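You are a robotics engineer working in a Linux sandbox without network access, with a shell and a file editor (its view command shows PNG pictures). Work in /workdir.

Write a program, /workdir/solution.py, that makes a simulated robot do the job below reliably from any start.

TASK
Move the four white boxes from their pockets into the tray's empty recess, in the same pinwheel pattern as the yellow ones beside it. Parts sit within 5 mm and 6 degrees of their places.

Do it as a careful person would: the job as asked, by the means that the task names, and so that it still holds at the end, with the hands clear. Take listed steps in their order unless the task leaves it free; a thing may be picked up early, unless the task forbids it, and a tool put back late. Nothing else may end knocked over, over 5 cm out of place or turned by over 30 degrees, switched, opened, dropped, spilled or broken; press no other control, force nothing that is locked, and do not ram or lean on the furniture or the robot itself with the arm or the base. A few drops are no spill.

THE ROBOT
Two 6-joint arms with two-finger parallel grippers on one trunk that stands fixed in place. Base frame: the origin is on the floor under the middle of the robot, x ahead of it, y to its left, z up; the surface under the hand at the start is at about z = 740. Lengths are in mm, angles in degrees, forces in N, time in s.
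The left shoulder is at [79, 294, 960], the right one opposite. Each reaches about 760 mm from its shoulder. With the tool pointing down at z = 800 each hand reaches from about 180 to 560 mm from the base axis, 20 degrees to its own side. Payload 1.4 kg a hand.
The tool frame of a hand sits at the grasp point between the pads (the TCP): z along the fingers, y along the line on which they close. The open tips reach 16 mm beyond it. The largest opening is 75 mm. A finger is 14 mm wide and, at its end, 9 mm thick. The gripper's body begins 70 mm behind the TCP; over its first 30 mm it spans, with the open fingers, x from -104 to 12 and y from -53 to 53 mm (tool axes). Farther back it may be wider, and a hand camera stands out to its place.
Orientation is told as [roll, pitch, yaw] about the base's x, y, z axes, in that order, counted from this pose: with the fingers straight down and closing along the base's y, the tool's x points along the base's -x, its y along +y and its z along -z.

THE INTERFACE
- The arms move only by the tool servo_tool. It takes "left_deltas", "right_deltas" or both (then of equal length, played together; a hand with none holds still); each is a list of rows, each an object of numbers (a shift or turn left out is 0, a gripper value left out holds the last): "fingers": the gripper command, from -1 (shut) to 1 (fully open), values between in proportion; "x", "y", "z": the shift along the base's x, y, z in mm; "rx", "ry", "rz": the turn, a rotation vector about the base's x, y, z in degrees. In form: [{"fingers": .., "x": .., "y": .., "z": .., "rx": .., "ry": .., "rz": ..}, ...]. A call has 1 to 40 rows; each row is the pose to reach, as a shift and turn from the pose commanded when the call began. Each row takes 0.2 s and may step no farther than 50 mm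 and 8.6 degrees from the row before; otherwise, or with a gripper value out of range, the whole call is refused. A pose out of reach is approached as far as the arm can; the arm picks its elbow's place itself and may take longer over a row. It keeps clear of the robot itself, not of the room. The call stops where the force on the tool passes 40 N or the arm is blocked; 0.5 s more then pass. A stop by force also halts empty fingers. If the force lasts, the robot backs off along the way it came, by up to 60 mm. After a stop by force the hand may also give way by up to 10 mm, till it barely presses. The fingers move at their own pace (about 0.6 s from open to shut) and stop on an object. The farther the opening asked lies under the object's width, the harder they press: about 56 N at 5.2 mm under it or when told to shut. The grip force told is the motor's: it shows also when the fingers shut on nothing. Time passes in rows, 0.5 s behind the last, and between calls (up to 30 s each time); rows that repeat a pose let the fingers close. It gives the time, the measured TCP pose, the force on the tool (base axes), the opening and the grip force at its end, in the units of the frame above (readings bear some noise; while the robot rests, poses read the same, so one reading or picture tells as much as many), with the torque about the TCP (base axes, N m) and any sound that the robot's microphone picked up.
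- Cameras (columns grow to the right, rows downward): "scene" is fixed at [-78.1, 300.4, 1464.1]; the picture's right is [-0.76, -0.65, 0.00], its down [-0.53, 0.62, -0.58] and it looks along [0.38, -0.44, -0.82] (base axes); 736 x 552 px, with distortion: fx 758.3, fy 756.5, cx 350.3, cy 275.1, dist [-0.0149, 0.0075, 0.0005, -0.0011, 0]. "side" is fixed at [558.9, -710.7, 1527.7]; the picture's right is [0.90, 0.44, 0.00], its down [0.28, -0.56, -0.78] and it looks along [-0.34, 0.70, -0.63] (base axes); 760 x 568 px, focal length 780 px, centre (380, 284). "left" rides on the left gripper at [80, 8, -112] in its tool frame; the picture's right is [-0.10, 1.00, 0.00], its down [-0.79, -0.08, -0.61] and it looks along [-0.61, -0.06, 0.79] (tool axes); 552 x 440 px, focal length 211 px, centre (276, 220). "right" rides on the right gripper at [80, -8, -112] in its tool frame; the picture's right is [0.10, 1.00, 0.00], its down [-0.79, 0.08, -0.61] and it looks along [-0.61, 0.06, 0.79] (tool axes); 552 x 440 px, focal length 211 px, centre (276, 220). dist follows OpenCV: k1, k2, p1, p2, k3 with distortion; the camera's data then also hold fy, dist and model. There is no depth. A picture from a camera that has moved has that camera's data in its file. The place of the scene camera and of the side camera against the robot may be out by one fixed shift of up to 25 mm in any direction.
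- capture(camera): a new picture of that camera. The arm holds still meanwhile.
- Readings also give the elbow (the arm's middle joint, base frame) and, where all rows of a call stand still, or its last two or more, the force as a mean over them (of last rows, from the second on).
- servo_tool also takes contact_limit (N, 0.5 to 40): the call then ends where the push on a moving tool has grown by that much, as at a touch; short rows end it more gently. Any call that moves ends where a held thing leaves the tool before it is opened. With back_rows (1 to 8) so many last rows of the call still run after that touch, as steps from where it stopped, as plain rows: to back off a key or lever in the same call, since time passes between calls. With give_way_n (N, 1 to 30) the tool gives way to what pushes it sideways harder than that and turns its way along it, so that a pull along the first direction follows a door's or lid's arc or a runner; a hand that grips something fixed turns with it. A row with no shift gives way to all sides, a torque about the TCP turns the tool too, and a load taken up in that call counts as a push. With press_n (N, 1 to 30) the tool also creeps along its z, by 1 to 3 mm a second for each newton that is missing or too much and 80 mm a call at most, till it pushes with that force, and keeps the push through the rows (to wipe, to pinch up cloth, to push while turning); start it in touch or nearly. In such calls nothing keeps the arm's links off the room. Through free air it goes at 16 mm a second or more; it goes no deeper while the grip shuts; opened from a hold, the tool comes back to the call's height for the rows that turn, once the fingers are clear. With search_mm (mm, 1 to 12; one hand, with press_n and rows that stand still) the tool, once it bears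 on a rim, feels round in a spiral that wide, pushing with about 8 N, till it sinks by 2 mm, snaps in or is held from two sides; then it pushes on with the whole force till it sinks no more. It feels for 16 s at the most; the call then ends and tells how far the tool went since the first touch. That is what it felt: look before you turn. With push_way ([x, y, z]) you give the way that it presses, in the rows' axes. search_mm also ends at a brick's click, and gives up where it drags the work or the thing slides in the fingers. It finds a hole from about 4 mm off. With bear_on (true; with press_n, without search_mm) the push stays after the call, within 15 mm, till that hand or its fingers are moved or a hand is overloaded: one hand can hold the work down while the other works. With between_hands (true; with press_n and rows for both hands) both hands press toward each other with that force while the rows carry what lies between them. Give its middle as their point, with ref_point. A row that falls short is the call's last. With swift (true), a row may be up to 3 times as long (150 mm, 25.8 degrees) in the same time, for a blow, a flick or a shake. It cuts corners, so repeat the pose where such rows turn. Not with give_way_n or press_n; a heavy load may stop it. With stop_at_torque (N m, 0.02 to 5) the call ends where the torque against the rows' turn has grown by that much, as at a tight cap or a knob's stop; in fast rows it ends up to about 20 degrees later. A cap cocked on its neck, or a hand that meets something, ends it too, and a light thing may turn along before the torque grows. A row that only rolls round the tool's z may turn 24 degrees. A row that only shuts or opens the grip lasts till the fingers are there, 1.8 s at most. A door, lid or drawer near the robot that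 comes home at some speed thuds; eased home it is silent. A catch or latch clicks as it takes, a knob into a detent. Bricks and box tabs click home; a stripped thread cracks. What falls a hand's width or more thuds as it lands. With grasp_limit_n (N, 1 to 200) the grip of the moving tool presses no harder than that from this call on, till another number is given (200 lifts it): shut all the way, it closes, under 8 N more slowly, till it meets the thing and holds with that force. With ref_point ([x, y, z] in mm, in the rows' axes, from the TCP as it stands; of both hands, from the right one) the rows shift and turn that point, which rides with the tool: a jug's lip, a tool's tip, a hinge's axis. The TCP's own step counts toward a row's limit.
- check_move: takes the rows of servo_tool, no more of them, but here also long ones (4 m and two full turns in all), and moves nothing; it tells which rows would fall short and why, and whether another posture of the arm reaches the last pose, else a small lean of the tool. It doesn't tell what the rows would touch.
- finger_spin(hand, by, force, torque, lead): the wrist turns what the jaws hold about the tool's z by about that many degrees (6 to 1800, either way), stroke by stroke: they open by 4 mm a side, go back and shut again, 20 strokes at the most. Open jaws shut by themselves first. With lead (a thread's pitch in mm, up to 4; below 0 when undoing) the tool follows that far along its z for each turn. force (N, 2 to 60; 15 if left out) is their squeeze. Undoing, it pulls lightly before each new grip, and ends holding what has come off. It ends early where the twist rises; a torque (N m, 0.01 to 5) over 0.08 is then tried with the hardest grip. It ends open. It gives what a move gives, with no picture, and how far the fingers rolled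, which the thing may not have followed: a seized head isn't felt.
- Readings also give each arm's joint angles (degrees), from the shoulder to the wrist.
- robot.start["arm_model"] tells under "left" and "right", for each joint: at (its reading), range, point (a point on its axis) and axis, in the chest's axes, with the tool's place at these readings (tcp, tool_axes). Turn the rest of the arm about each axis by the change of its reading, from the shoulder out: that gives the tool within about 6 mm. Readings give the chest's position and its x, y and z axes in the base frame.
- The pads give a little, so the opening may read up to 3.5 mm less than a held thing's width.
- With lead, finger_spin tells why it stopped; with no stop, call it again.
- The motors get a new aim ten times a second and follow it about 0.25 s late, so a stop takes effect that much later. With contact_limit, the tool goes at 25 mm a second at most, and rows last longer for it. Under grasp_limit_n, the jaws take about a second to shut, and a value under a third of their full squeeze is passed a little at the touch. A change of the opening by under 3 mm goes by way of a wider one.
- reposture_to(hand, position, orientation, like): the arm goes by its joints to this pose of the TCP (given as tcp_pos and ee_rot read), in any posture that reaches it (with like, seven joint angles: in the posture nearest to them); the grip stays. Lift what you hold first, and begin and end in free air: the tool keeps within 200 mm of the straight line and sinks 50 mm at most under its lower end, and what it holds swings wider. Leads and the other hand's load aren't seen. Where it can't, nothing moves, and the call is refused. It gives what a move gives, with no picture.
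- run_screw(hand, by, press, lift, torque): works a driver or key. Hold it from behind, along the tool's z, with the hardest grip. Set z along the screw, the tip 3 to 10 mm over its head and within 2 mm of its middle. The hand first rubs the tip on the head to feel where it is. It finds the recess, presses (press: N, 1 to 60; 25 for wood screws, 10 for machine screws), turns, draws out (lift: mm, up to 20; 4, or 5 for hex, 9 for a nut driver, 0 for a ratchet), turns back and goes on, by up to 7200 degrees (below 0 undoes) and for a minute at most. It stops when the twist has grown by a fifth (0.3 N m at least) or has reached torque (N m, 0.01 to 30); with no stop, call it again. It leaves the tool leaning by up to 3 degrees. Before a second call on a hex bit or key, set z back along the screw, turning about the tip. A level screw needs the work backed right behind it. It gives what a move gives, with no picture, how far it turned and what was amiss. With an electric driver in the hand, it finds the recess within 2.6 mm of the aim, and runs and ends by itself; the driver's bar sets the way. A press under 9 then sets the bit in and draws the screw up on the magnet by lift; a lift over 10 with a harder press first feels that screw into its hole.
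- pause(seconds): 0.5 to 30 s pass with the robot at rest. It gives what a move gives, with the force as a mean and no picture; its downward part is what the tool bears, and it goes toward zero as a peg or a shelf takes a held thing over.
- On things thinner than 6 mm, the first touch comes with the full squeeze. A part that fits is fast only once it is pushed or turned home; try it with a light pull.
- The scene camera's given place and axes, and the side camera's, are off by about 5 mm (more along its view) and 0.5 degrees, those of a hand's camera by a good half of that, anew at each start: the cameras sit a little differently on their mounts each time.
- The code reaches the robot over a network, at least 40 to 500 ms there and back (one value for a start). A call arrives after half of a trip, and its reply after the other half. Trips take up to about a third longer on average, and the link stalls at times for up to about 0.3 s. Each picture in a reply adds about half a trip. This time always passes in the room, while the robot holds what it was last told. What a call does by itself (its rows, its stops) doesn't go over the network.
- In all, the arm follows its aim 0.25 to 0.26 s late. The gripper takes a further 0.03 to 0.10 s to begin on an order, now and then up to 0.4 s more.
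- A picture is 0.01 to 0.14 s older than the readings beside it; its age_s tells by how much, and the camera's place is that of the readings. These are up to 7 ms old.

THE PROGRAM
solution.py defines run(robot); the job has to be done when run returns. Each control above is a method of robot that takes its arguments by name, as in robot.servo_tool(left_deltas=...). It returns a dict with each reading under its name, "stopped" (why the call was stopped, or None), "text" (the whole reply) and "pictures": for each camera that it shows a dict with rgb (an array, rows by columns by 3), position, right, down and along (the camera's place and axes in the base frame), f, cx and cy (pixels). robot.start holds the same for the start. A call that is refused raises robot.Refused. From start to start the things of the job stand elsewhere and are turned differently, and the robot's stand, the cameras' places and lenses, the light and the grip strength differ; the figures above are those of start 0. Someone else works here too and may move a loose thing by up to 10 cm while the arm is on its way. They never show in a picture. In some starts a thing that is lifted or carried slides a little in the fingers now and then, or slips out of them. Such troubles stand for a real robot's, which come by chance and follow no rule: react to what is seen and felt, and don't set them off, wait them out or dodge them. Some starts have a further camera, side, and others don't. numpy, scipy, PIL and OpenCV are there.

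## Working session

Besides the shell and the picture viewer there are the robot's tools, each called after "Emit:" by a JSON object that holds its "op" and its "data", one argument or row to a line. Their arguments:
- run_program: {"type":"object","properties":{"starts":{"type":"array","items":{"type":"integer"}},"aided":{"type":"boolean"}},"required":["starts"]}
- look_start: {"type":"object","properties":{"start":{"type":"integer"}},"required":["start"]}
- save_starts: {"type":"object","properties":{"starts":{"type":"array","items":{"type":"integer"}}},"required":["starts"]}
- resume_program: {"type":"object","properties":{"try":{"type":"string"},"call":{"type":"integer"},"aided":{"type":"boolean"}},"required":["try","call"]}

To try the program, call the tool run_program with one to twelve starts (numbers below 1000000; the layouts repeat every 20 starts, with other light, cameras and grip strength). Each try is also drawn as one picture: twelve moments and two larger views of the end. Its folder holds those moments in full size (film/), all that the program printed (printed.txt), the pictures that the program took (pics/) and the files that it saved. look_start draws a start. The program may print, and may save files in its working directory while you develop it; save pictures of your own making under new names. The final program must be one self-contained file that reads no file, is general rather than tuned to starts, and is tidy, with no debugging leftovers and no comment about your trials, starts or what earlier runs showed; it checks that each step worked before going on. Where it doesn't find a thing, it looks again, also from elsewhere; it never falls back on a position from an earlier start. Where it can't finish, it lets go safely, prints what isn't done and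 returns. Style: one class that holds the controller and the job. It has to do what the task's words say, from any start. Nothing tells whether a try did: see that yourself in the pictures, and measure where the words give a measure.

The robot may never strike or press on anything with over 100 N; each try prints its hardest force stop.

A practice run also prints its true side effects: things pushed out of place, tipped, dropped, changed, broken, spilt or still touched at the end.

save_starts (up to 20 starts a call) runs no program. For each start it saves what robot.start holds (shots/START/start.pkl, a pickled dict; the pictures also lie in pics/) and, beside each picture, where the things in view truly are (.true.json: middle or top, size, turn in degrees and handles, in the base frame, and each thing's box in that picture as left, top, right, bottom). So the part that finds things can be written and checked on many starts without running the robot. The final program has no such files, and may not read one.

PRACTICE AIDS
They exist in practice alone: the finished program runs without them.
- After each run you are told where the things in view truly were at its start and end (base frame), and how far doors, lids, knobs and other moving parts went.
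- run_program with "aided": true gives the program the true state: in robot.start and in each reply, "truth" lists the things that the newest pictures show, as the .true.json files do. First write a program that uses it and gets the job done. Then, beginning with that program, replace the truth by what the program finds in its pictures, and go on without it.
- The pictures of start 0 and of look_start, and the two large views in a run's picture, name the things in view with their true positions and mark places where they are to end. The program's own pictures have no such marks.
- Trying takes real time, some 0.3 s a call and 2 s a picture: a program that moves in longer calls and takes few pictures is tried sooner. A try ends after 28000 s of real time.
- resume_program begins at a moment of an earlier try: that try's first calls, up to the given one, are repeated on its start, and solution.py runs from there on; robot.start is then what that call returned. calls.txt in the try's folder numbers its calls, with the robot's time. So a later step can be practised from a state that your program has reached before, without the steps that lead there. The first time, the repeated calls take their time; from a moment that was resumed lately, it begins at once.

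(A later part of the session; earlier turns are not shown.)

```bash
cd /workdir/dev; cat p4_look.py p3_arm.py
```

```text
    # ---- Looking

    def prepare(self, picture, camera):
        """A developed picture, with the camera's mount and the tool's pose as read; a fixed camera is its own tool."""
        view = self.develop(picture)
        view.mount, view.tool_read = np.eye(4), view.read
        if camera in HANDS:
            arm, opening = self.arms[camera], self.state[f"{camera}_opening"]
            if opening > 70 and len(arm.mount_fits) < 7:
                self.calibrate(view, arm, opening)
            view.mount, view.tool_read = arm.mount, view.read @ inverse(arm.read_mount)
            self.mask_gripper(view, opening)
        return view

    def capture(self, camera):
        return self.prepare(self.robot.capture(camera=camera)["pictures"][camera], camera)

    def learn_error(self, view, arm):
        arm.looked_from = inverse(view.mount @ view.tray)
        arm.error = gap(self.tray @ arm.looked_from, view.tool_read)

    def look(self):
        """Takes a picture with the working hand, and learns from it where that hand really is."""
        arm, view = self.arms[self.hand], self.capture(self.hand)
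        tool = inverse(self.tray) @ moved(view.tool_read, arm.error)
        view.tray, doubt = inverse(tool @ view.mount), self.doubt(tool)
        fit = self.fit_tray(view, view.tray, doubt)
        if doubt[0] > 4 or fit.share < 0.68:
            wider = self.fit_tray(view, view.tray, np.maximum(doubt, (4, 1)), SCATTER)
            fit = wider if wider.merit > 1.2 * fit.merit else fit
        expected = fit.samples > 60
        if expected and fit.share < 0.62:
            found = self.find_tray(view)
            fit = found if found.share > 0.6 and found.count > 70 and found.merit > 1.2 * fit.merit else fit
        miss = gap(inverse(view.mount @ fit.pose), tool)
        near = np.linalg.norm(miss[:3]) < 15 + 1.2 * doubt[0] and abs(miss[5]) < 4 + 1.5 * doubt[1]
        if near and fit.share > 0.48 and fit.count >= 20:
            view.tray = fit.pose
            self.learn_error(view, arm)
        elif expected:
            self.regain_tray()
            raise Setback("the tray was not where it had been")
        return view

    def place_tray(self, views):
        """Sets the tray's pose in the base frame from those views that show it; tells whether any does."""
        shown = {}
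        for camera, view in views.items():
            fit = self.find_tray(view)
            if fit.share > (0.6 if camera in HANDS else 0.45) and fit.count > 70:
                view.tray, shown[camera] = fit.pose, view
        if not shown:
            return False
        poses = {camera: view.tool_read @ view.mount @ view.tray for camera, view in shown.items()}
        bearing = turn(z=heading(poses[max(poses, key=lambda camera: camera not in HANDS)]))
        places = [view.tool_read[:2, 3] - (bearing @ inverse(view.mount @ view.tray))[:2, 3]
                  if camera in HANDS else poses[camera][:2, 3] for camera, view in shown.items()]
        self.tray = shift(*np.median(places, axis=0), TABLE_Z) @ bearing
        for hand, arm in self.arms.items():
            arm.looked_from = FAR_AWAY
            if hand in shown:
                self.learn_error(shown[hand], arm)
        return True

    def locate_tray(self, views):
        """Finds the tray in these views, else in new ones from other places."""
        if self.place_tray(views):
            return
        for (x, y), hand in product(LOOKOUTS, [self.hand] if self.held else HANDS):
            self.engage(hand)
            self.travel(inverse(self.tray) @ shift(x, y if hand == "left" else -y, TABLE_Z + 210) @ DOWNWARD)
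            if self.place_tray({camera: self.capture(camera) for camera in (hand, "scene")}):
                return
        raise Setback("the tray is nowhere to be seen")

    def regain_tray(self):
        """Rises and finds the tray anew. Boxes that lie on the table have not moved with it."""
        before = self.tray
        self.relax()
        self.nudge(z=np.clip(120 - self.tool()[2, 3], 5, 60))
        self.locate_tray({camera: self.capture(camera) for camera in (self.hand, "scene")})
        for box in self.boxes:
            if box is self.held:
                box.pose = self.tool() @ box.grip
            elif not self.ground(box.pose[:3, 3]):
                box.pose = inverse(self.tray) @ before @ box.pose

    def learn_pattern(self, view):
        """Reads from the seams between the yellow boxes which way their pinwheel turns."""
        top = FLOOR + 2 * BOX_HALF[2]
        strength = {}
        for side in (1, -1):
            seams = []
            for angle in range(0, 360, 90):
                ends = carried(shift(*PATTERN, top) @ turn(z=angle), [[14.3, 17 * side, 0], [14.3, 41 * side, 0]])
                seams.append(edge(*ends, turn(z=angle)[:3, 0], GROOVE, 2))
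            found = self.profiles(view, view.tray, np.vstack(seams), 1.5)
            strength[side] = 0.0 if found is None else found.response.max(1).clip(0).sum()
        side = max(strength, key=strength.get)
        if strength[side] > 1.0 + 2 * strength[-side]:
            place = shift(*SLOT_OFFSET * [-1, side], FLOOR + BOX_HALF[2])
            self.slots = [SimpleNamespace(pose=shift(*RECESS) @ turn(z=angle * side) @ place,
                                          inward=np.array([1, -side]), pushes=0)
                          for angle in (90, 0, 270, 180)]

    def occupant(self, slot):
        """The box that sits flat in the recess at this slot, if there is one."""
        for box in self.boxes:
            offset = inverse(slot.pose) @ box.pose
            extent = np.abs(carried(box.pose, corners(box.half)) - [*RECESS, FLOOR]).max(0)
            if (box is not self.held and np.linalg.norm(offset[:2, 3]) < 9 and abs(offset[1, 0]) < 0.12
                    and abs(offset[2, 0]) < 0.06 and abs(offset[2, 1]) < WEDGED
                    and np.all(extent < np.r_[RECESS_HALF + 3.6, 2 * BOX_HALF[2] + 3.2])):
                return box
        return None

    def unplaced(self):
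        placed = [self.occupant(slot) for slot in self.slots]
        return [box for box in self.boxes if not any(box is other for other in placed)]

    def forget(self, box):
        self.boxes = [other for other in self.boxes if other is not box]
        self.lost_at = [box.pose[:2, 3], *self.lost_at[:2]]
        if box is self.held:
            self.held = None

    def at_rest(self, box):
        """The box's pose made level on its ground, unless it plainly leans or lies on something."""
        place = box.pose[:3, 3]
        level = shift(*place[:2], self.ground(place) + box.half[2]) @ turn(z=heading(box.pose))
        return level if tilt(box.pose) < 4.5 and abs(level[2, 3] - place[2]) < 3 else box.pose

    def sunken(self, box, pose):
        """Whether the box at this pose would lie below what can bear it."""
        return pose[2, 3] < min(self.ground(pose[:3, 3]), FLOOR) + box.half[2] - 4

    @staticmethod
    def along_sight(view, pose, distances):
        """The pose, shifted toward the camera by each of the distances."""
        sight = inverse(view.tray)[:3, 3] - pose[:3, 3]
        return [shift(*sight * distance / np.linalg.norm(sight)) @ pose for distance in distances]

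    def refit(self, view, box, least_share=0.6):
        """Brings a resting box's pose up to date; tells whether the picture shows it there."""
        prior = self.at_rest(box)
        fit = best_fit(self.fit_box(view, box, prior, [4, 4, 1.2, 6, 2, 5], windows)
                       for windows in ((3, 2, 1.5), (7, 4, 2.5, 1.5)))
        if fit.share < 0.9:
            other = best_fit(self.fit_box(view, box, prior, [4, 4, 3, 6, 3, 5], (3, 2, 1.5), start=start)
                             for start in self.along_sight(view, fit.pose, (-5, 0, 5)))
            fit = other if other.merit > 1.2 * fit.merit and other.share > 0.85 else fit
        if fit.share < 0.72:
            wide = best_fit(self.fit_box(view, box, prior, [8, 8, 3, 6, 6, 8], (6, 4, 2.5, 1.5),
                                         start=prior @ moved(np.eye(4), offset * [1, 1, 0.5, 2.5, 2.5, 2.5]))
                            for offset in SCATTER)
            fit = wide if wide.merit > 1.3 * fit.merit and wide.share > 0.78 else fit
        if fit.share < least_share or fit.count < 22 or self.sunken(box, fit.pose):
            return False
        box.pose = fit.pose
        return True

    def is_box(self, view, box):
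        """Whether a sighting fits a box's edges well and has an even, bright top."""
        looks = self.lid_looks(view, box)
        return box.share > 0.75 and box.count > 35 and looks.rough < 0.065 and looks.contrast > 0.05 + looks.rough

    def sighting(self, view, guess, half, spread, windows):
        """A box fitted to the picture from a guess at its pose."""
        box = self.fit_box(view, SimpleNamespace(half=half), guess, spread, windows)
        box.half = half
        return box

    def sight_box(self, view, guess):
        """The box that best explains a top which shows where that of a level box at guess would."""
        level = self.sighting(view, guess, BOX_HALF, [3, 3, 0.3, 0.3, 0.3, 4], (3, 2, 1.5))
        level.merit *= 1.2
        if not 0.3 < level.share < 0.88 or self.lid_looks(view, level).contrast < 0.08:
            return level
        boxes = [level]
        lid = carried(guess, [0, 0, BOX_HALF[2]])
        sight = inverse(view.tray)[:3, 3] - lid
        for half, rise, roll, pitch in POSTURES:
            top = shift(*lid + sight * rise / sight[2]) @ turn(z=heading(guess)) @ turn(roll, pitch)
            box = self.sighting(view, top @ shift(z=-half[2]), half, [5, 5, 3, 6, 6, 6], (6, 4, 2.5, 1.5))
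            box.merit *= 0.92 if roll or pitch else 1.0
            if box.share > 0.84:
                boxes.append(box)
        return best_fit(boxes)

    def spot_boxes(self, view):
        """Adds the white boxes that the picture shows and that are not known yet, the clearest first."""
        def apart(pose):
            return self.clearance([pose], np.linspace(-1, 1, 5)[:, None] * [18, 0, 0], self.solids())[0] > 6

        guesses = [shift(*pocket, FLOOR + BOX_HALF[2]) for pocket in POCKETS] + [slot.pose for slot in self.slots]
        guesses += self.lid_candidates(view)
        known = len(self.boxes)
        while len(self.boxes) < 4:
            sighted = [(guess, self.sight_box(view, guess)) for guess in guesses]
            sighted = [(guess, box) for guess, box in sighted if box.share > 0.5 and apart(box.pose)]
            boxes = [box for _, box in sighted if self.is_box(view, box)]
            if not boxes:
                break
            self.boxes.append(best_fit(boxes))
            guesses = [guess for guess, box in sighted if apart(box.pose)]
        for box in self.boxes[known:]:
            self.refit(view, box)

    def outlook(self, x, y, height):
        """Brings a hand over this place, high enough to see a good part of the table; tells whether one gets there."""
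        poses = [shift(x - back, y, height) @ turn(y=-lean) @ DOWNWARD
                 for back, lean in ((0, 0), (0, 10), (0, 20), (30, 20), (70, 20), (110, 20), (-30, 0), (-60, 0))]
        free = self.clearance(poses, self.hand_points(75), [self.beam()]) > 25
        ease = {hand: np.minimum(self.reach(hand, poses), 20) * free for hand in (self.hand, *HANDS)}
        hand = max(ease, key=lambda hand: ease[hand].max() + 5 * (hand == self.hand))
        if ease[hand].max() <= 0:
            return False
        self.engage(hand)
        self.travel(poses[ease[hand].argmax()])
        self.set_fingers(75)
        return True

    def survey(self, height):
        """Checks the boxes at the recess, then looks around until the pattern and all four boxes are known."""
        near = [box for box in self.boxes if np.linalg.norm(box.pose[:2, 3] - RECESS) < 65]
        if near and self.outlook(*RECESS, 110):
            view = self.look()
            for box in near:
                if not self.refit(view, box, 0.72):
                    self.forget(box)
            if len(self.boxes) < 4:
                self.spot_boxes(view)
        for x, y in self.lost_at + OUTLOOKS:
            if self.slots and len(self.boxes) == 4:
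                break
            if self.outlook(x, y, height):
                view = self.look()
                if not self.slots:
                    self.learn_pattern(view)
                self.spot_boxes(view)
        if len(self.boxes) == 4:
            self.lost_at = []
    # ---- Reach and clearance

    def arm_model(self, hand):
        """An arm's joints and camera mount, and what has been learnt of its errors."""
        model = self.state["arm_model"][hand]
        chest = shift(*self.state["chest position"])
        chest[:3, :3] = np.transpose(self.state["chest axes"])
        tool = shift(*model["tcp"])
        tool[:3, :3] = Rotation.from_matrix(np.transpose(model["tool_axes"])).as_matrix()
        real = np.any(model["axis"], axis=1)
        at, limits, axes, points = (np.array(model[key], float)[real] for key in ("at", "range", "axis", "point"))
        limits += [JOINT_MARGIN, -JOINT_MARGIN]
        limits[2, 0] = ELBOW_LEAST
        mount = inverse(self.read(hand)) @ self.develop(self.state["pictures"][hand]).read
        return SimpleNamespace(at=at, limits=limits, axes=axes @ chest[:3, :3].T, points=carried(chest, points),
                               tool=chest @ tool, read_mount=mount, mount=mount, mount_fits=[],
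                               error=np.zeros(6), looked_from=FAR_AWAY)

    def reach(self, hand, poses):
        """For tool poses in the tray frame: how much the joints have to spare, the elbow above all, or -1."""
        arm = self.arms[hand]
        goals = np.array([moved(self.tray @ pose, -arm.error) for pose in poses])
        angles = np.tile(arm.at, (len(goals), 1))
        weight = np.array([1, 1, 1, 4, 4, 4.0])
        for _ in range(30):
            chain, axes, points = np.tile(np.eye(4), (len(goals), 1, 1)), [], []
            for axis, point, change in zip(arm.axes, arm.points, (angles - arm.at).T):
                axes.append(chain[:, :3, :3] @ axis)
                points.append(chain[:, :3, :3] @ point + chain[:, :3, 3])
                link = np.tile(np.eye(4), (len(goals), 1, 1))
                link[:, :3, :3] = Rotation.from_rotvec(np.outer(change, axis), degrees=True).as_matrix()
                link[:, :3, 3] = point - link[:, :3, :3] @ point
                chain = chain @ link
            tool = chain @ arm.tool
            twist = Rotation.from_matrix(goals[:, :3, :3] @ tool[:, :3, :3].transpose(0, 2, 1))
            miss = np.c_[goals[:, :3, 3] - tool[:, :3, 3], twist.as_rotvec(degrees=True)] * weight
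            slope = np.stack([np.c_[np.radians(np.cross(axis, tool[:, :3, 3] - point)), axis] * weight
                              for axis, point in zip(axes, points)], axis=1)
            step = np.linalg.solve(slope @ slope.transpose(0, 2, 1) + 0.05 * np.eye(6), slope @ miss[..., None])
            angles = np.clip(angles + np.clip(step[..., 0], -15, 15), *arm.limits.T)
        spare = (np.minimum(angles - arm.limits[:, 0], arm.limits[:, 1] - angles) * [2, 2, 1, 2, 2, 2]).min(1)
        return np.where(np.linalg.norm(miss, axis=1) < 0.5, spare, -1.0)

    @staticmethod
    def hand_points(opening, play=0.0):
        """Points all over the gripper and its camera in the tool frame, with the fingers closing by play."""
        points = []
        for back, bottom, thickness in FINGER_STEPS:
            across = np.linspace(max(0.0, opening - play) / 2, opening / 2 + thickness, 3)
            points += product(np.linspace(back, 7, round(-back / 9) + 2), np.r_[-across, across], (bottom, bottom - 8))
        wide = 37 + opening / 3
        points += product(np.linspace(-104, 12, 12), np.linspace(-wide, wide, 12), [-52])
        points += product((-104, -46, 12), (-wide, wide), (-76, -100))
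        return np.vstack([points, CAMERA_BODY + corners(CAMERA_HALF)])

    @staticmethod
    def clearance(poses, points, solids, margin=0.0):
        """For each pose, the least distance from the points that ride with it to the solids."""
        poses = np.array(poses)
        cloud = points @ poses[:, :3, :3].transpose(0, 2, 1) + poses[:, None, :3, 3]
        least = np.full(len(poses), np.inf)
        for pose, half in solids:
            beyond = np.abs(carried(inverse(pose), cloud)) - half - margin
            distance = np.linalg.norm(np.maximum(beyond, 0), axis=2) + np.minimum(beyond.max(2), 0)
            least = np.minimum(least, distance.min(1))
        return least

    def doubt(self, pose):
        """By how many millimetres and degrees the arm's error at this pose may differ from the last seen."""
        distance, angle = np.linalg.norm(gap(pose, self.arms[self.hand].looked_from).reshape(2, 3), axis=1)
        return min(18, 1 + 0.04 * distance + 0.1 * angle), min(4, 0.3 + 0.008 * distance + 0.03 * angle)

    def moving_points(self):
        """Points all over the working hand and under its load, in the tool frame."""
        load = [] if self.held is None else [carried(self.held.grip, sole(self.held.half))]
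        return np.vstack([self.hand_points(self.opening()), *load])

    def passable(self, poses):
        """Whether the hand and its load can pass through these tool poses without a look."""
        sway = np.array([3 + self.doubt(pose)[0] for pose in poses])
        margin = np.c_[sway, sway, np.full(len(sway), 13)][:, None]
        clutter = np.eye(4), np.array([2000, 2000, CLUTTER_TOP])
        return self.clearance(poses, self.moving_points(), [clutter, *self.solids(without=self.held)], margin).min() > 0

    # ---- Moving

    def read(self, hand):
        """The tool's pose in the base frame, as the motors tell it."""
        pose = shift(*self.state[f"{hand}_tcp_pos"])
        pose[:3, :3] = Rotation.from_euler("xyz", self.state[f"{hand}_ee_rot"], degrees=True).as_matrix()
        return pose @ DOWNWARD

    def tool(self):
        """The working tool's pose in the tray frame: its reading, corrected by the last picture."""
        return inverse(self.tray) @ moved(self.read(self.hand), self.arms[self.hand].error)

    def opening(self):
        return self.state[f"{self.hand}_opening"]

    def rows(self, start, poses):
        """Rows that lead through poses, as shifts and turns from start, all in the tray frame."""
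        steps = [gap(self.tray @ pose, self.tray @ start) for pose in poses]
        return [dict(zip(("x", "y", "z", "rx", "ry", "rz"), map(float, step))) for step in steps]

    def servo(self, rows, **options):
        """Plays rows with the working hand. A stop, or a box that has gone, is a setback."""
        before = self.read(self.hand)
        reply = self.robot.servo_tool(**{f"{self.hand}_deltas": rows}, **options)
        self.state.update(reply)
        asked = np.array([rows[-1].get(axis, 0.0) for axis in "xyz"])
        self.strain += (asked - gap(self.read(self.hand), before)[:3]) @ self.tray[:3, :3]
        if reply["stopped"]:
            self.strain[:] = 0
        if self.held is not None:
            self.held.pose = self.tool() @ self.held.grip
            if self.opening() < self.held.width - 6:
                self.forget(self.held)
                raise Setback("the box slipped out of the fingers")
        if reply["stopped"]:
            raise Setback(f"the arm stopped: {reply['stopped']}")

    @staticmethod
    def path(start, goals, pace):
        """Poses from start through the goals, at most pace millimetres apart."""
        poses = []
        for goal in goals:
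            swing = 2 * np.linalg.norm(gap(between(start, goal, 0.5), start)[3:])
            count = int(np.ceil(max(np.linalg.norm(gap(goal, start)[:3]) / pace, swing / 6.5, 1e-3)))
            poses += [between(start, goal, (k + 1) / count) for k in range(count)]
            start = goal
        return poses

    def move(self, *goals, pace=6.0):
        """Moves through tool poses in the tray frame and comes to rest at the last."""
        start = self.tool()
        poses = self.path(start, goals, pace)
        poses.append(poses[-1])
        for first in range(0, len(poses), 38):
            part = poses[first:first + 38]
            self.servo(self.rows(start, part))
            start = part[-1]
        if np.linalg.norm(self.strain) > STRAIN_LIMIT:
            self.relax()
            raise Setback("the hand is held up")

    def relax(self, slack=(2, 2, 3)):
        """Takes the strain out of the arm, but for some slack, by bringing its aim back to where it is."""
        excess = self.strain - np.clip(self.strain, -np.array(slack), slack)
        if np.abs(excess).max() > 1:
            start = self.tool()
            self.servo(self.rows(start, self.path(start, [shift(*-excess) @ start] * 2, 8)))
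        self.strain[:] = 0

    def nudge(self, x=0.0, y=0.0, z=0.0, pace=6.0):
        self.move(shift(x, y, z) @ self.tool(), pace=pace)

    def set_fingers(self, opening):
        if abs(opening - self.opening()) > 1.5:
            self.servo([{"fingers": float(np.clip(2 * opening / 75 - 1, -1, 1))}] * 3)

    def crossing(self, start, goal):
        """The two tool poses, raised so far that the way between them leads over everything."""
        for height in np.arange(0, 200, 6.0) + min(start[2, 3], goal[2, 3]):
            lifted, over = (shift(z=max(0.0, height - pose[2, 3])) @ pose for pose in (start, goal))
            if self.passable([lifted, *self.path(lifted, [over], 10)]):
                break
        return [lifted, over]

    def route(self, start, goal):
        """The corners of a way from start to over goal; where the arm would be stretched, it bends toward the robot."""
        def stretched(way):
            return np.mean(self.reach(self.hand, self.path(start, way, 25)) < 0)

        direct = self.crossing(start, goal)
        if stretched(direct) < 0.25:
            return direct
        first, last = (inverse(self.tray) @ shift(x=-70) @ self.tray @ pose for pose in direct)
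        bent = self.crossing(start, first) + self.crossing(first, last) + self.crossing(last, goal)
        return bent if stretched(bent) < 0.5 * stretched(direct) else direct

    def travel(self, goal):
        """Goes to a tool pose over all that is in the way; in tight room it looks before coming down."""
        self.relax((8, 8, 8))
        *way, over = self.route(self.tool(), goal)
        if way[0][2, 3] > self.tool()[2, 3] + 8:
            way = [way[0], way[0], *way]
        if self.passable(self.path(over, [goal], 10)):
            self.move(*way, over, goal, pace=25.0)
        else:
            self.move(*way, over, pace=25.0)
            for _ in range(3):
                self.look()
                if np.abs(gap(over, self.tool())[[0, 1, 3, 4, 5]]).max() < 3:
                    break
                self.move(over)
            self.move(goal, pace=10.0)
        self.strain[:] = 0

    def engage(self, hand):
        """Makes this the working hand, with the other one out of its way."""
        if hand != self.hand:
            self.hand = HANDS[1 - HANDS.index(hand)]
            self.park()
            self.hand = hand

    def park(self):
        goal = inverse(self.tray) @ shift(*PARKING[self.hand]) @ DOWNWARD
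        if np.linalg.norm(gap(goal, self.tool())[:3]) > 40:
            self.travel(goal)
```

```bash
cd /workdir/dev; cat p5_job.py p6_tail.py; cat mk.sh
```

```text
    # ---- Planning

    @staticmethod
    def list_grips():
        """Ways to hold a box, each with the tool's pose in the box's frame. The second half mirrors the first."""
        back, end, _ = FINGER_STEPS[0]
        result = []
        for angle, lean in product(range(0, 360, 90), range(-20, 45, 5)):
            leaning = turn(y=-lean) @ DOWNWARD
            lowest = carried(leaning, [[7, 0, end], [back, 0, end]])[:, 2].min()
            middle = carried(leaning, [0, 0, end - GRIP_DEPTH / 2])[0]
            seat = shift(-middle, 0, BOX_HALF[2] - GRIP_DEPTH - lowest) @ leaning
            axis = int(angle % 180 == 0)
            for offset in (0, -8, 8, -14.3, 14.3) if axis else (0,):
                result.append(SimpleNamespace(pose=turn(z=angle) @ shift(x=offset) @ seat, axis=axis,
                                              opening=2 * BOX_HALF[axis] + GRIP_PLAY,
                                              cost=0.06 * abs(lean - 15) + 0.35 * abs(offset)))
        return result

    def list_pushers(self):
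        """Ways to set the shut fingers before a box's face, each with the tool's pose in a push frame."""
        result = []
        for angle, lean in product(range(0, 360, 90), range(0, 45, 5)):
            pose = turn(z=angle) @ turn(y=-lean) @ DOWNWARD
            points = carried(pose, self.hand_points(0))
            low = points[points[:, 2] < points[:, 2].min() + 2 * BOX_HALF[2] - PUSH_HEIGHT]
            pose[:3, 3] = [-PUSH_GAP - low[:, 0].max(), -(low[:, 1].min() + low[:, 1].max()) / 2,
                           PUSH_HEIGHT - low[:, 2].min()]
            result.append(SimpleNamespace(pose=pose, opening=0, cost=0.06 * abs(lean - 15) + 1.5 * (angle % 180 == 0)))
        return result

    @staticmethod
    def push_frame(slot, box_pose, axis):
        """A frame on the tray's top under the middle of the box's outer end or side, with x the way inward."""
        way = slot.pose[:2, axis] * slot.inward[axis]
        return shift(*box_pose[:2, 3] - way * BOX_HALF[axis], TRAY_TOP) @ turn(z=np.degrees(np.arctan2(way[1], way[0])))

    def room_costs(self, ways, frame, solids, wanted=6.0):
        """What each of the ways to set the hand in this frame costs, for want of room from the solids."""
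        poses = np.array([frame @ way.pose for way in ways])
        openings = np.array([way.opening for way in ways])
        room = np.zeros(len(ways))
        for opening in set(openings):
            alike = openings == opening
            room[alike] = self.clearance(poses[alike], self.hand_points(opening, GRIP_PLAY), solids)
        return np.where(room > 1, 10 * np.maximum(0, 1 - room / wanted) ** 2, np.inf)

    def hand_costs(self, ways, frame, solids):
        """What each of the ways costs either hand, by the room, the arm's reach and earlier failures."""
        floors = [(shift(z=TRAY_TOP / 2 - 3), np.r_[TRAY_HALF, TRAY_TOP / 2]), (shift(z=-53), np.array([900, 900, 50]))]
        room = self.room_costs(ways, frame, solids + floors) + 2 * self.room_costs(ways, frame, [self.beam()], 20)
        free = np.isfinite(room)
        costs = np.tile(room, (len(HANDS), 1))
        poses = np.array([frame @ way.pose for way in ways])[free]
        failures = [sum(np.all(np.abs(gap(pose, failed)) < np.repeat((10, 22), 3)) for failed in self.failed_poses)
                    for pose in poses]
        for row, hand in zip(costs, HANDS) if free.any() else ():
            spare = self.reach(hand, np.vstack([poses, shift(z=40) @ poses])).reshape(2, -1).min(0)
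            row[free] += np.where(spare > 0, 0.004 * np.maximum(0, 25 - spare) ** 2, np.inf) + 3.0 * np.array(failures)
        return costs

    def cheapest(self, ways, *alternatives, **rest):
        """The best hand and way, from one or more tables of their costs."""
        base = np.add.outer([0.5 * (hand != self.hand) for hand in HANDS], [way.cost for way in ways])
        costs = np.array(alternatives) + base
        table, hand, way = np.unravel_index(costs.argmin(), costs.shape)
        return SimpleNamespace(cost=min(costs.min(), HOPELESS), hand=HANDS[hand], way=ways[way], flip=180 * table,
                               **rest)

    def best_carry(self, taking, putting, **rest):
        """The best hand and grip for taking a box and putting it down, either end first."""
        mirrored = np.roll(taking, len(self.grips) // 2, axis=1)
        return self.cheapest(self.grips, taking + putting, mirrored + putting, **rest)

    def best_push(self, slot, box_pose, axis, solids):
        costs = self.hand_costs(self.pushers, self.push_frame(slot, box_pose, axis), solids)
        return self.cheapest(self.pushers, costs, slot=slot, axis=axis)

    def obstructs(self, box, pose):
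        """Whether the box lies where another one at this pose, or on its way down to it, would be."""
        points = np.vstack([sole(BOX_HALF) + [0, 0, z] for z in (4, 18, 32)])
        return self.clearance([pose], points, [(box.pose, box.half)])[0] < 7

    def placings(self, slot, fixed, slots):
        """The two ways into a slot: straight in, or set back on the rim to be pushed home.

        Each has its costs by hand and grip, and what each of the other slots adds to them once it is filled.
        """
        for back in (0.0, SET_BACK):
            goal = slot.pose @ shift(-back * slot.inward[0], 0, TRAY_TOP - FLOOR if back else 0)
            costs = self.hand_costs(self.grips, goal, fixed)
            if back:
                costs += 0.5 + self.best_push(slot, goal, 0, fixed).cost
            beside = [0 if other is slot else self.room_costs(self.grips, goal, [(other.pose, BOX_HALF)])
                      for other in slots]
            yield SimpleNamespace(goal=goal, back=back, costs=costs, beside=beside)

    def plan(self):
        """The next box to carry, with hand, grip and goal, such that the later ones stay easy."""
        slots = [slot for slot in self.slots if self.occupant(slot) is None]
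        boxes = self.unplaced()
        fixed = self.fixtures() + [(slot.pose, BOX_HALF) for slot in self.slots if self.occupant(slot)]
        takes = [self.take_costs(box) for box in boxes]
        placings = [list(self.placings(slot, fixed, slots)) for slot in slots]

        @cache
        def later(taken, filled):
            """The least cost of what remains once these boxes have filled these slots."""
            steps = [min(min(self.best_carry(takes[b], put.costs + sum(put.beside[j] for j in filled)).cost
                             for put in placings[k]), 2 * DETOUR) + later(taken | {b}, filled | {k})
                     for b, k in product(set(range(len(boxes))) - taken, set(range(len(slots))) - filled)]
            return min(steps, default=0.0)

        options = []
        for (b, box), (k, slot) in product(enumerate(boxes), enumerate(slots)):
            for put in placings[k]:
                near = [other for other in boxes if other is not box and spacing(other.pose, put.goal) < 130]
                costs = put.costs + self.room_costs(self.grips, put.goal, [(other.pose, other.half) for other in near])
                costs += HOPELESS * any(self.obstructs(other, put.goal) for other in near)
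                options.append(self.best_carry(takes[b], costs + HOPELESS * (box.half is ON_SIDE_HALF), box=box,
                                               goal=put.goal, slot=slot, back=put.back, take=takes[b], put=costs,
                                               later=later(frozenset([b]), frozenset([k]))))
        astray = [box for box in boxes if self.in_the_way(box)]
        for choice in filter(None, (astray, boxes)):
            direct = [option for option in options if any(option.box is box for box in choice)]
            best = min(direct, key=lambda option: option.cost + option.later)
            if best.cost > DETOUR:
                detours = [detour for box in choice for detour in self.detours(box, direct)]
                best = min([best, *detours], key=lambda option: option.cost + option.later)
            if best.cost < HOPELESS:
                return best
        return self.make_room(boxes)

    def take_costs(self, box):
        return self.hand_costs(self.grips, self.at_rest(box), self.solids(without=box))

    def in_the_way(self, box):
        """Whether a box lies askew, on top of something or at the recess, and so had better go first."""
        return self.at_rest(box) is box.pose or any(self.obstructs(box, slot.pose) for slot in self.slots)

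    def free_stages(self, box):
        """Poses on the flat of the tray at which this box can be put down for a while."""
        poses = [shift(*place, TRAY_TOP + box.half[2]) @ turn(z=90) for place in STAGES]
        others = [other for other in self.boxes if other is not box]
        return [pose for pose in poses if not any(self.obstructs(other, pose) for other in others)]

    def detours(self, box, options):
        """Moves that put a box down on the tray: out of the way, for a better grip, or tipped off its side."""
        onward = [option for option in options if option.box is box]
        on_side = box.half is ON_SIDE_HALF
        for stage in self.free_stages(box):
            there = self.hand_costs(self.grips, stage, self.solids(without=box))
            costs = np.array([self.best_carry(there, then.put).cost for then in onward])
            later = np.min(np.minimum(costs, 3 * DETOUR) + [then.later for then in onward])
            elsewhere = spacing(stage, box.pose) > 25
            if self.in_the_way(box) or (elsewhere if on_side else costs.min() < HOPELESS):
                yield self.best_carry(onward[0].take, there + DETOUR / 2 + DETOUR * on_side,
                                      box=box, goal=stage, slot=None, later=later)
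            for roll in (-TIPPING_TURN, TIPPING_TURN) if on_side else ():
                goal = stage @ shift(z=3) @ turn(x=roll)
                there = self.hand_costs(self.grips, goal, self.solids(without=box))
                there += [DETOUR / 2 + HOPELESS * grip.axis for grip in self.grips]
                yield self.best_carry(onward[0].take, there, box=box, goal=goal, slot=None, later=later)

    def make_room(self, stuck):
        """A move that takes a placed box away from beside one that cannot be gripped."""
        options = [self.best_carry(self.take_costs(box), self.hand_costs(self.grips, stage, self.solids(without=box)),
                                   box=box, goal=stage, slot=None)
                   for box in filter(None, map(self.occupant, self.slots))
                   if any(self.obstructs(other, box.pose) for other in stuck) for stage in self.free_stages(box)]
        best = min(options, key=lambda option: option.cost, default=None)
        if best is None or best.cost >= HOPELESS:
            for box in stuck:
                self.forget(box)
            raise Setback("no way to take a box to a free place")
        return best

    def plan_push(self):
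        """A push for a box that lies at a free slot but still on the rim, if there is such a box."""
        for box, slot in product(self.unplaced(), self.slots):
            offset = inverse(slot.pose) @ box.pose
            along, across = offset[:2, 3] * slot.inward
            if (self.occupant(slot) is None and -SET_BACK - 12 < along < 6 and -12 < across < 6
                    and abs(offset[1, 0]) < 0.2 and offset[2, 3] < 9 and box.half is BOX_HALF and slot.pushes < 3):
                axis = int(across < -3.5 or abs(offset[2, 1]) > WEDGED)
                option = self.best_push(slot, box.pose, axis, self.solids(without=box))
                if option.cost < 2 * DETOUR:
                    option.box = box
                    return option
        return None

    # ---- Picking

    def aim(self, box, goal_now, height, tolerance, tries):
        """Brings the hand to this height over a pose that goal_now() gives by what is seen of the box."""
        for attempt in range(tries + 1):
            if not self.refit(self.look(), box):
                self.forget(box)
                raise Setback("the box is not where it was")
            goal = shift(z=height) @ goal_now()
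            miss = gap(goal, self.tool())
            within = np.abs(miss) < tolerance
            if within.all() or attempt == tries:
                return miss
            self.move(shift(z=-miss[2] * within[2]) @ goal)

    def come_down(self, box, goal_now, depth, tolerance):
        """Brings the fingers over their place at a box, then down beside it by depth."""
        self.travel(shift(z=depth + 25) @ goal_now())
        miss = self.aim(box, goal_now, depth + 8, [2.5, 2.5, 6, 2, 2, 2], 5)
        if np.abs(miss[[0, 1, 3, 4, 5]]).max() > 4.5:
            raise Setback("the hand did not get over the box")
        if np.abs(self.aim(box, goal_now, 0, [tolerance] * 6, 5)).max() > 2 * tolerance:
            raise Setback("the fingers did not get down beside the box")

    def pick(self, option):
        """Grips a box as planned, checks the grip, notes how the box sits in the fingers and lifts it."""
        def gripping():
            level = shift(*box.pose[:3, 3]) @ turn(z=heading(box.pose))
            return (level if tilt(box.pose) < 12 else box.pose) @ grip.pose

        box, grip = option.box, option.way
        box.width = 2 * box.half[grip.axis]
        box.pose = box.pose @ turn(z=option.flip)
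        self.engage(option.hand)
        self.set_fingers(grip.opening)
        self.come_down(box, gripping, GRIP_DEPTH, 1.8)
        self.set_fingers(0)
        if abs(self.opening() - box.width + 1) > 3.5:
            self.forget(box)
            raise Setback("the fingers did not close on the box")
        self.refit(self.look(), box)
        box.origin, box.misses = self.at_rest(box), 0
        box.grip = box.first_grip = self.squared(inverse(self.tool()) @ box.pose)
        self.held = box
        self.lift()

    def lift(self):
        """Lifts the held box; off the table it goes on at a slant toward the tray, away from the table's edge."""
        self.nudge(z=20)
        place = self.held.pose[:2, 3]
        inward = np.clip(np.clip(place, 5 - TRAY_HALF, TRAY_HALF - 5) - place, -40, 40)
        for part in () if self.ground(place) else (1.0, 0.7, 0.4):
            way = self.path(self.tool(), [shift(*inward * part, 26) @ self.tool()], 5)
            room = self.clearance(way, self.moving_points(), self.solids(without=self.held))
            if room.min() >= min(room[0], 8):
                self.move(way[-1], pace=10.0)
                break

    @staticmethod
    def squared(grip):
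        """A box's pose in the tool frame, set square between the pads."""
        axis = grip[:3, np.abs(grip[1, :3]).argmax()]
        return moved(grip, np.r_[0, 0, 0, np.degrees(np.cross(axis * np.sign(axis[1]), [0, 1, 0]))])

    # ---- Placing

    def watch_held(self):
        """Looks, and gives the held box's pose in the tray frame, also where it has slid or swung."""
        view = self.look()
        box, tool = self.held, self.tool()
        prior = tool @ box.first_grip
        across = np.cross(tool[:3, 1], [0, 0, 1])
        frame = shift(*prior[:3, 3])
        frame[:3, :3] = Rotation.from_matrix(np.c_[across, tool[:3, 1], np.cross(across, tool[:3, 1])]).as_matrix()
        pivot = inverse(prior) @ frame
        fit = best_fit(self.fit_box(view, box, prior, [0.8, 1, 6, 0.4, 1.2, 0.4], (3, 2, 1.5), pivot, start)
                       for start in [tool @ box.grip, *(shift(z=-drop) @ prior for drop in (0, 4, 8))])
        if fit.share < 0.75 and prior[2, 3] > CLUTTER_TOP + BOX_HALF[2] / 2:
            swung = [shift(z=-drop) @ tool @ shift(z=10) @ turn(y=angle) @ shift(z=-10) @ box.first_grip
                     for drop, angle in product((0, 4, 8), range(-60, 61, 10))]
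            wide = best_fit(self.fit_box(view, box, start, [2, 1, 3, 0.4, 6, 0.4], (4, 2.5, 1.5), pivot)
                            for start in swung)
            fit = wide if wide.merit > max(1.5 * fit.merit, 35) and wide.share > 0.8 else fit
        box.misses = box.misses + 1 if fit.share < 0.5 else 0
        if fit.share > 0.55 and not self.sunken(box, fit.pose):
            box.grip = inverse(tool) @ fit.pose
        box.pose = tool @ box.grip
        return box.pose

    def free_travel(self, slot):
        """How far the box may lie inward of its place, along and across, before it meets a neighbour."""
        result = np.full(2, np.inf)
        for box in filter(None, map(self.occupant, self.slots)):
            points = carried(inverse(slot.pose) @ box.pose, corners(box.half))[:, :2] * slot.inward
            apart = points.min(0) - BOX_HALF[:2]
            if apart.min() < -12 and apart.max() < 14:
                result[apart.argmax()] = min(result[apart.argmax()], apart.max())
        return result

    def measure(self, slot):
        """By a new look: the held box's way inward of its slot, its height and twist, and the push on it."""
        offset = inverse(slot.pose) @ self.watch_held()
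        if np.linalg.norm(gap(self.held.grip, self.held.first_grip)[3:]) > 9 or self.held.misses > 1:
            raise Setback("the box does not sit in the fingers as it was gripped")
        return SimpleNamespace(inward=offset[:2, 3] * slot.inward, height=offset[2, 3],
                               twist=np.abs(rotation_vector(offset)).max(),
                               pushed=(self.strain @ slot.pose[:3, :2]) * slot.inward)

    def place(self, slot, back):
        """Lowers the box just outside its neighbours, slides it up against them and sets it down.

        With back, it is left that far out along its length, with its outer end on the rim.
        """
        def tool_at(inward, height):
            return slot.pose @ shift(*inward * slot.inward, height) @ inverse(self.held.grip)

        def step(inward, height):
            self.move(tool_at(inward, height))
            return self.measure(slot)

        free = self.free_travel(slot)
        bounded = np.isfinite(free) & [not back, True]
        target, floor = (np.array([-back, 2.0]), TRAY_TOP - FLOOR) if back else (np.full(2, 4.0), 0.0)
        slot.pushes = 0
        self.travel(tool_at(np.where(bounded, free - 5, target), 40))
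        now = self.measure(slot)
        for attempt in range(3):
            outside = np.where(bounded, free - 5 - 2 * attempt, target)
            if attempt:
                self.nudge(z=6 - self.strain[2])
                now = self.measure(slot)
            if now.height > 18:
                for _ in range(6):
                    if np.abs(now.inward - outside).max() < 2.5 and now.twist < 1.5 and now.height < 36:
                        break
                    now = step(outside, np.clip(now.height - 3, 27, 30))
                for _ in range(2):
                    if now.height > 15 and self.strain[2] > -9:
                        now = step(outside, 10)
            for _ in range(6):
                against = (now.inward > 5) | (now.pushed > 6 + 2 * attempt) & (now.inward > -3)
                done = np.where(bounded, against, np.abs(now.inward - target) < 2.5)
                if now.height > 18 or now.pushed.max() > 15 or (done.all() and now.twist < 1.5):
                    break
                further = np.where(done, now.inward, np.maximum(now.inward + 4, 6))
                now = step(np.where(bounded, further, target), min(now.height, 11))
            for _ in range(3):
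                if now.height > 18 or now.height < floor + 1 or self.strain[2] < -12:
                    break
                now = step(np.where(bounded, now.inward, target), floor - 2.5)
            if now.height < floor + 2.5:
                break
        if now.height > floor + 7:
            raise Setback("the box does not go down into its place")
        for _ in range(2):
            if not back and now.height < 2.5 and (now.inward[~bounded] > 0).any():
                self.relax((4, 4, 4))
                now = step(np.where(bounded, now.inward, -3.5), now.height)
        self.review(self.release())

    def set_down(self, goal):
        """Puts the held box down on the flat, at a pose in the tray frame."""
        def hanging():
            return carried(box.pose, corners(box.half))[:, 2].min() - ground

        def tool_at(height):
            pose = goal @ inverse(box.first_grip)
            pose[2, 3] = self.tool()[2, 3] + height - hanging()
            return pose

        box, ground = self.held, carried(goal, corners(self.held.half))[:, 2].min()
        self.travel(tool_at(36))
        for height in (26, 8, -2, -2, None):
            self.watch_held()
            if height is None or hanging() < 1.5 or self.strain[2] < -12:
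                break
            self.move(tool_at(height))
        self.forget(self.release())

    def release(self):
        """Lets go of the held box without strain, rises clear of it and gives it."""
        self.relax((2, 2, 8))
        box, self.held = self.held, None
        self.set_fingers(box.width + GRIP_PLAY)
        self.nudge(z=34)
        return box

    def review(self, box):
        """Sees how a box lies now."""
        if not self.refit(self.look(), box):
            self.forget(box)

    def push_home(self, option):
        """Slides a box off the rim into its slot with the shut fingers."""
        box, slot, axis = option.box, option.slot, option.axis
        slot.pushes += 1
        self.engage(option.hand)
        self.set_fingers(0)
        self.come_down(box, lambda: self.push_frame(slot, box.pose, axis) @ option.way.pose,
                       2 * BOX_HALF[2] - PUSH_HEIGHT, 2.5)
        home = self.push_frame(slot, slot.pose, axis)
        way = home[:3, 0]
        self.strain[:] = 0
        for beyond in (5, 9, 13) if np.isfinite(self.free_travel(slot)[axis]) else (5,):
            self.move(home @ shift(x=PUSH_GAP + beyond) @ option.way.pose, pace=4.0)
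            box.pose = slot.pose
            self.look()
            if self.strain @ way > 6:
                break
        self.nudge(*-way * (max(0, self.strain @ way) + 6))
        self.nudge(z=34)
        self.review(box)

    # ---- The job

    def set_aside(self):
        """Puts the held box down where the hand has most room, or back where it came from."""
        box = self.held
        self.relax((0, 0, 0))
        self.nudge(z=max(5, CLUTTER_TOP + 15 - box.pose[2, 3]))
        goals = [stage @ turn(z=flip) for stage in self.free_stages(box) for flip in (0, 180)] + [box.origin]
        tools = [goal @ inverse(box.first_grip) for goal in goals]
        room = self.clearance(tools, self.hand_points(box.width + GRIP_PLAY), self.solids(without=box))
        room = np.where(self.reach(self.hand, tools) > 0, room, 0)
        room[-1] = 2
        self.set_down(goals[room.argmax()])

    def let_go(self):
        """Opens the fingers a little where they are, and rises."""
        if self.held is not None:
            self.forget(self.held)
        if self.state[f"{self.hand}_grip_force"] > 5:
            self.set_fingers(min(75, self.opening() + GRIP_PLAY))
        self.relax()
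        self.nudge(z=max(5, 70 - self.tool()[2, 3]))

    def recover(self):
        """Gets the hand empty and clear after a setback."""
        for attempt in range(4) if self.hand else ():
            try:
                return self.set_aside() if self.held is not None and attempt < 2 else self.let_go()
            except (Setback, self.robot.Refused) as setback:
                print(f"While getting clear: {setback}")
        return None

    def carry(self, option):
        """Makes a planned move. A pose at which it goes wrong is less welcome from then on."""
        pose = self.at_rest(option.box) @ turn(z=option.flip)
        try:
            self.pick(option)
            pose = option.goal
            if option.slot:
                self.place(option.slot, option.back)
            else:
                self.set_down(option.goal)
        except Setback:
            self.failed_poses.append(pose @ option.way.pose)
            raise

    def pack(self):
        """Moves boxes until a last look shows all four in their places; tells whether it came to that."""
        pictures = self.robot.start["pictures"]
        self.locate_tray({camera: self.prepare(picture, camera) for camera, picture in pictures.items()})
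        self.engage(HANDS[int(carried(self.tray, [*RECESS, 0])[1] < -30)])
        vain_searches = 0
        for _ in range(24):
            try:
                self.survey(SEARCH_HEIGHTS[vain_searches])
                if self.slots and all(self.occupant(slot) for slot in self.slots):
                    return True
                if not self.slots or not self.unplaced():
                    vain_searches += 1
                    if vain_searches == len(SEARCH_HEIGHTS):
                        break
                elif push := self.plan_push():
                    self.push_home(push)
                else:
                    self.carry(self.plan())
            except (Setback, self.robot.Refused) as setback:
                print(f"Setback: {setback}")
                self.recover()
        return False

    def run(self):
        """Does the job, takes the hand away and tells how it went."""
        done = False
        try:
            done = self.pack()
            self.park()
        except (Setback, self.robot.Refused) as setback:
            print(f"Stopped: {setback}")
        if done:
            print("Done: the four white boxes sit in the recess.")
        else:
            filled = sum(self.occupant(slot) is not None for slot in self.slots)
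            print(f"Not done: the last look showed {filled} of the four places in the recess filled.")
def run(robot):
    PinwheelPacker(robot).run()
cd /workdir/dev; cat p0_head.py p0_init.py p1_vision.py p2_boxes.py p3_arm.py p4_look.py p5_job.py > core.py
if [ "$1" = final ]; then cat core.py p6_tail.py > ../solution.py; else cat core.py dbg.py > ../solution.py; fi
python3 -m py_compile ../solution.py
```

```bash
cd /workdir/dev; head -40 /workdir/runs/025_start1008/calls.txt; cat /workdir/runs/025_start1008/pics/004_right.json; cat t37.py; cat dbg.py | head -120
```

```text
1 26.8 s servo_tool
2 29.9 s servo_tool
3 30.3 s capture
4 38.8 s servo_tool
5 39.1 s capture
6 45.6 s servo_tool
7 46.0 s capture
8 52.8 s servo_tool
9 53.1 s capture
10 59.1 s servo_tool
11 59.5 s capture
12 67.1 s servo_tool
13 67.5 s capture
14 74.4 s servo_tool
15 74.8 s capture
16 80.6 s servo_tool
17 81.0 s capture
18 89.0 s servo_tool
19 92.5 s servo_tool
20 92.9 s capture
21 96.4 s servo_tool
22 96.8 s capture
23 97.4 s capture
24 99.6 s servo_tool
25 99.9 s capture
26 101.8 s servo_tool
27 102.2 s capture
28 104.3 s servo_tool
29 109.4 s servo_tool
30 109.7 s capture
31 113.3 s servo_tool
32 113.7 s capture
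33 115.9 s servo_tool
34 116.2 s capture
35 118.2 s servo_tool
36 118.5 s capture
37 120.3 s servo_tool
38 120.7 s capture
39 122.2 s servo_tool
40 123.7 s servo_tool
{"position": [207.7, -90.3, 1024.2], "right": [-0.1002, 0.995, 0.0033], "down": [0.785, 0.077, 0.6146], "along": [0.6113, 0.0642, -0.7888], "f": 211.2, "cx": 276.0, "cy": 220.0, "age_s": 0.096}"""replay look + refit: run call..."""
from ov import *
P,log=load(sys.argv[1])
class Regain(Exception): pass
def rg(): raise Regain()
P.regain_tray=rg
for i in map(int,sys.argv[2:]):
    r=log[i][2]; h=r['pictures'].keys().__iter__().__next__()
    j=max(k for k in range(i) if log[k][2].get('dbg',{}).get('hand')==h)
    vj=view_of(P,log,j); arm=P.arms[h]; vj.tool_read=vj.read@inverse(arm.read_mount); P.learn_error(vj,arm)
    D=log[j][2]['dbg'] if 'dbg' not in r else r['dbg']
    P.boxes=[SimpleNamespace(pose=p,half=hf) for p,hf,hd in D['boxes']]
    v=P.develop(r['pictures'][h]); v.mount=arm.mount; v.tool_read=v.read@inverse(arm.read_mount); P.mask_gripper(v,D['opening'])
    P.capture=lambda c:v; fits=[]; f0=PinwheelPacker.fit
    def fit(*a,**k): f=f0(P,*a,**k); fits.append(f); return f
    P.fit=fit; e0=arm.error.copy(); tool=inverse(P.tray)@moved(v.tool_read,arm.error); print(i,'doubt',np.array(P.doubt(tool)))
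    try: P.look()
    except Regain: print('REGAIN')
    for f in sorted(fits,key=lambda f:-f.merit)[:5]: print(f'  {f.share:.2f} {f.count} {f.samples:.0f}',gap(inverse(v.mount@f.pose),tool).round(1),f.pose is v.tray)
    b=min(P.boxes,key=lambda b:np.linalg.norm(b.pose[:3,3]-tool[:3,3])); fits.clear(); ok=P.refit(v,b); print('  box',ok,b.pose[:3,3],max((f.share,f.count) for f in fits))
import pickle, time, traceback
FAULT=None
class Rec:
    def __init__(s,r,log): s._r=r; s._log=log; s.start=r.start; s.Refused=r.Refused; log.append(('start',{},dict(r.start)))
    def __getattr__(s,n):
        f=getattr(s._r,n)
        def g(**kw):
            r=f(**kw); s._log.append((n,kw,dict(r))); return r
        return g
class Dbg(PinwheelPacker):
    def __init__(s,robot):
        s.log=[]; s.faults=0; s.rng=np.random.default_rng(int(robot.start['pictures']['scene']['rgb'].sum())); s.out=open('trace.txt','w'); s.ft=[]; s.fits=[]; super().__init__(Rec(robot,s.log))
    def chance(s,rows):
        n=sum(s.occupant(x) is not None for x in s.slots)
        return (0,0.15,0.3,0.4)[n]*(1 if len(rows)>8 else 0.3)
    def p(s,*a):
        with np.printoptions(precision=1,suppress=True,linewidth=200,floatmode='fixed'): print(f'{len(s.log)-1:3d}',' '.join(' '.join(str(x).split()) for x in a),file=s.out,flush=True)
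    def ps(s,T): return np.r_[T[:3,3],rotation_vector(turn(z=-heading(T))@T)[:2],heading(T)]
    def servo(s,rows,**o):
        if FAULT=='drop' and s.held is not None and s.faults<2 and s.held.pose[2,3]>30 and 'x' in rows[0] and s.rng.random()<s.chance(rows):
            s.faults+=1; k=s.rng.integers(len(rows)*2//3,len(rows)); s.p('INJECT drop',k,len(rows))
            rows=rows[:min(k+1,30)]; rows=rows+[dict(rows[-1],fingers=float(2*(s.held.width+14)/75-1))]*3+[dict(rows[-1],fingers=-1.0)]*4
        if FAULT=='tray' and s.faults<2 and len(rows)>8 and s.boxes and s.rng.random()<0.15:
            s.faults+=1; d=s.rng.uniform(-60,60,2); a=s.rng.uniform(-12,12); s.p('INJECT tray',d,a)
            before=s.tray; s.tray=shift(*d)@s.tray@turn(z=a)
            for b in s.boxes:
                if not s.ground(b.pose[:3,3]): b.pose=inverse(s.tray)@before@b.pose
        try: super().servo(rows,**o)
        finally:
            r=s.log[-1][2]; h=s.hand
            if h+'_opening' in r: s.p('mv',h[0],len(rows),np.array([rows[-1].get(k,0) for k in ('x','y','z','rx','ry','rz')]),'->',s.ps(s.tool()@DOWNWARD),'F',np.array(r[h+'_contact_force']),'op',r[h+'_opening'],r['stopped'] or '','t',r['clock'])
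    def fit_tray(s,*a):
        r=super().fit_tray(*a); s.ft.append(r); return r
    def look(s):
        s.ft=[]; v=super().look(); ft=([f for f in s.ft if f.pose is v.tray] or [SimpleNamespace(share=-max(f.share for f in s.ft),count=0)])[0]; a=s.arms[s.hand]; s.log[-1][2]['dbg']=dict(tray=v.tray,mount=a.mount,hand=s.hand,opening=s.opening(),boxes=[(b.pose.copy(),b.half,b is s.held) for b in s.boxes],base=s.tray,anchor=s.held and s.held.first_grip)
        s.p('look',f'{ft.share:.2f}',ft.count,'tool',s.ps(s.tool()@DOWNWARD),'err',a.error); s.fits=[]; s.ft=[]; return v
    def fit_box(s,view,box,*a,**k):
        r=super().fit_box(view,box,*a,**k); s.fits.append(r); return r
    def tell(s,box,tag,*more):
        r=([f for f in s.fits if f.pose is box.pose] or s.fits[-1:])[0]
        s.log[-1][2].setdefault('fits',[]).append(((box.pose.copy(),r.share,r.count),box.half,box is s.held))
        tr=s.log[-1][2].get('truth'); e=''
        if tr:
            t0=[t for t in s.robot.start['truth'] if t['name']=='pallet tray'][0]['centre']; W=[(np.array(t['centre'])-[t0[0],t0[1],740],t) for t in tr if t['name']=='pallet box']
            if W: w,t=min(W,key=lambda w:np.linalg.norm(w[0]-box.pose[:3,3])); e=f"true {w.astype(int)} {t['yaw']} {t['tilt']}"
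        s.p('  '+tag,s.ps(box.pose),f'{r.share:.2f}',r.count,*more,e)
    def refit(s,view,box,*a):
        r=super().refit(view,box,*a); s.tell(box,'box' if r else 'NOBOX'); return r
    def watch_held(s):
        r=super().watch_held(); s.fits.sort(key=lambda f:f.merit); s.tell(s.held,'held',gap(r,s.tool()@s.held.first_grip),'strain',s.strain); return r
    def spot_boxes(s,view):
        n=len(s.boxes); super().spot_boxes(view)
        for b in s.boxes[n:]: s.tell(b,'new' if b.half is BOX_HALF else 'newSIDE')
def _wrap(name):
    def f(s,*a,**k):
        name=='plan_push' or s.p(name.upper()); t=time.process_time()
        try: r=getattr(PinwheelPacker,name)(s,*a,**k)
        except Setback as e: s.p('SETBACK',e); raise
        if name=='plan' and r: s.p('plan',r.hand,'box',s.ps(r.box.pose),'slot' if r.slot else 'STAGE',s.ps(r.goal),'grip',s.ps(r.way.pose@DOWNWARD),r.way.opening-17,'back',getattr(r,'back',None),round(r.cost,1),round(getattr(r,'later',0),1),f'{time.process_time()-t:.1f}s')
        if name=='plan_push' and r: s.p('push',r.hand,'axis',r.axis,'box',s.ps(r.box.pose),'way',s.ps(r.way.pose@DOWNWARD),round(r.cost,1))
        return r
    setattr(Dbg,name,f)
for n in ('survey','plan','pick','place','release','inspect','set_aside','set_down','let_go','recover','regain_tray','push_home','plan_push'):
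    if hasattr(PinwheelPacker,n): _wrap(n)
def run(robot):
    d=Dbg(robot)
    try: d.run()
    except Exception: traceback.print_exc(); d.p(traceback.format_exc())
    finally: pickle.dump(d.log,open('log.pkl','wb'))
```

Emit:
{"op": "save_starts", "data": {
  "starts": [1008]
}}

```text
shots/1008: start.pkl, pics/000_scene.true.json, pics/000_right.true.json, pics/000_left.true.json, pics/000_side.true.json
```

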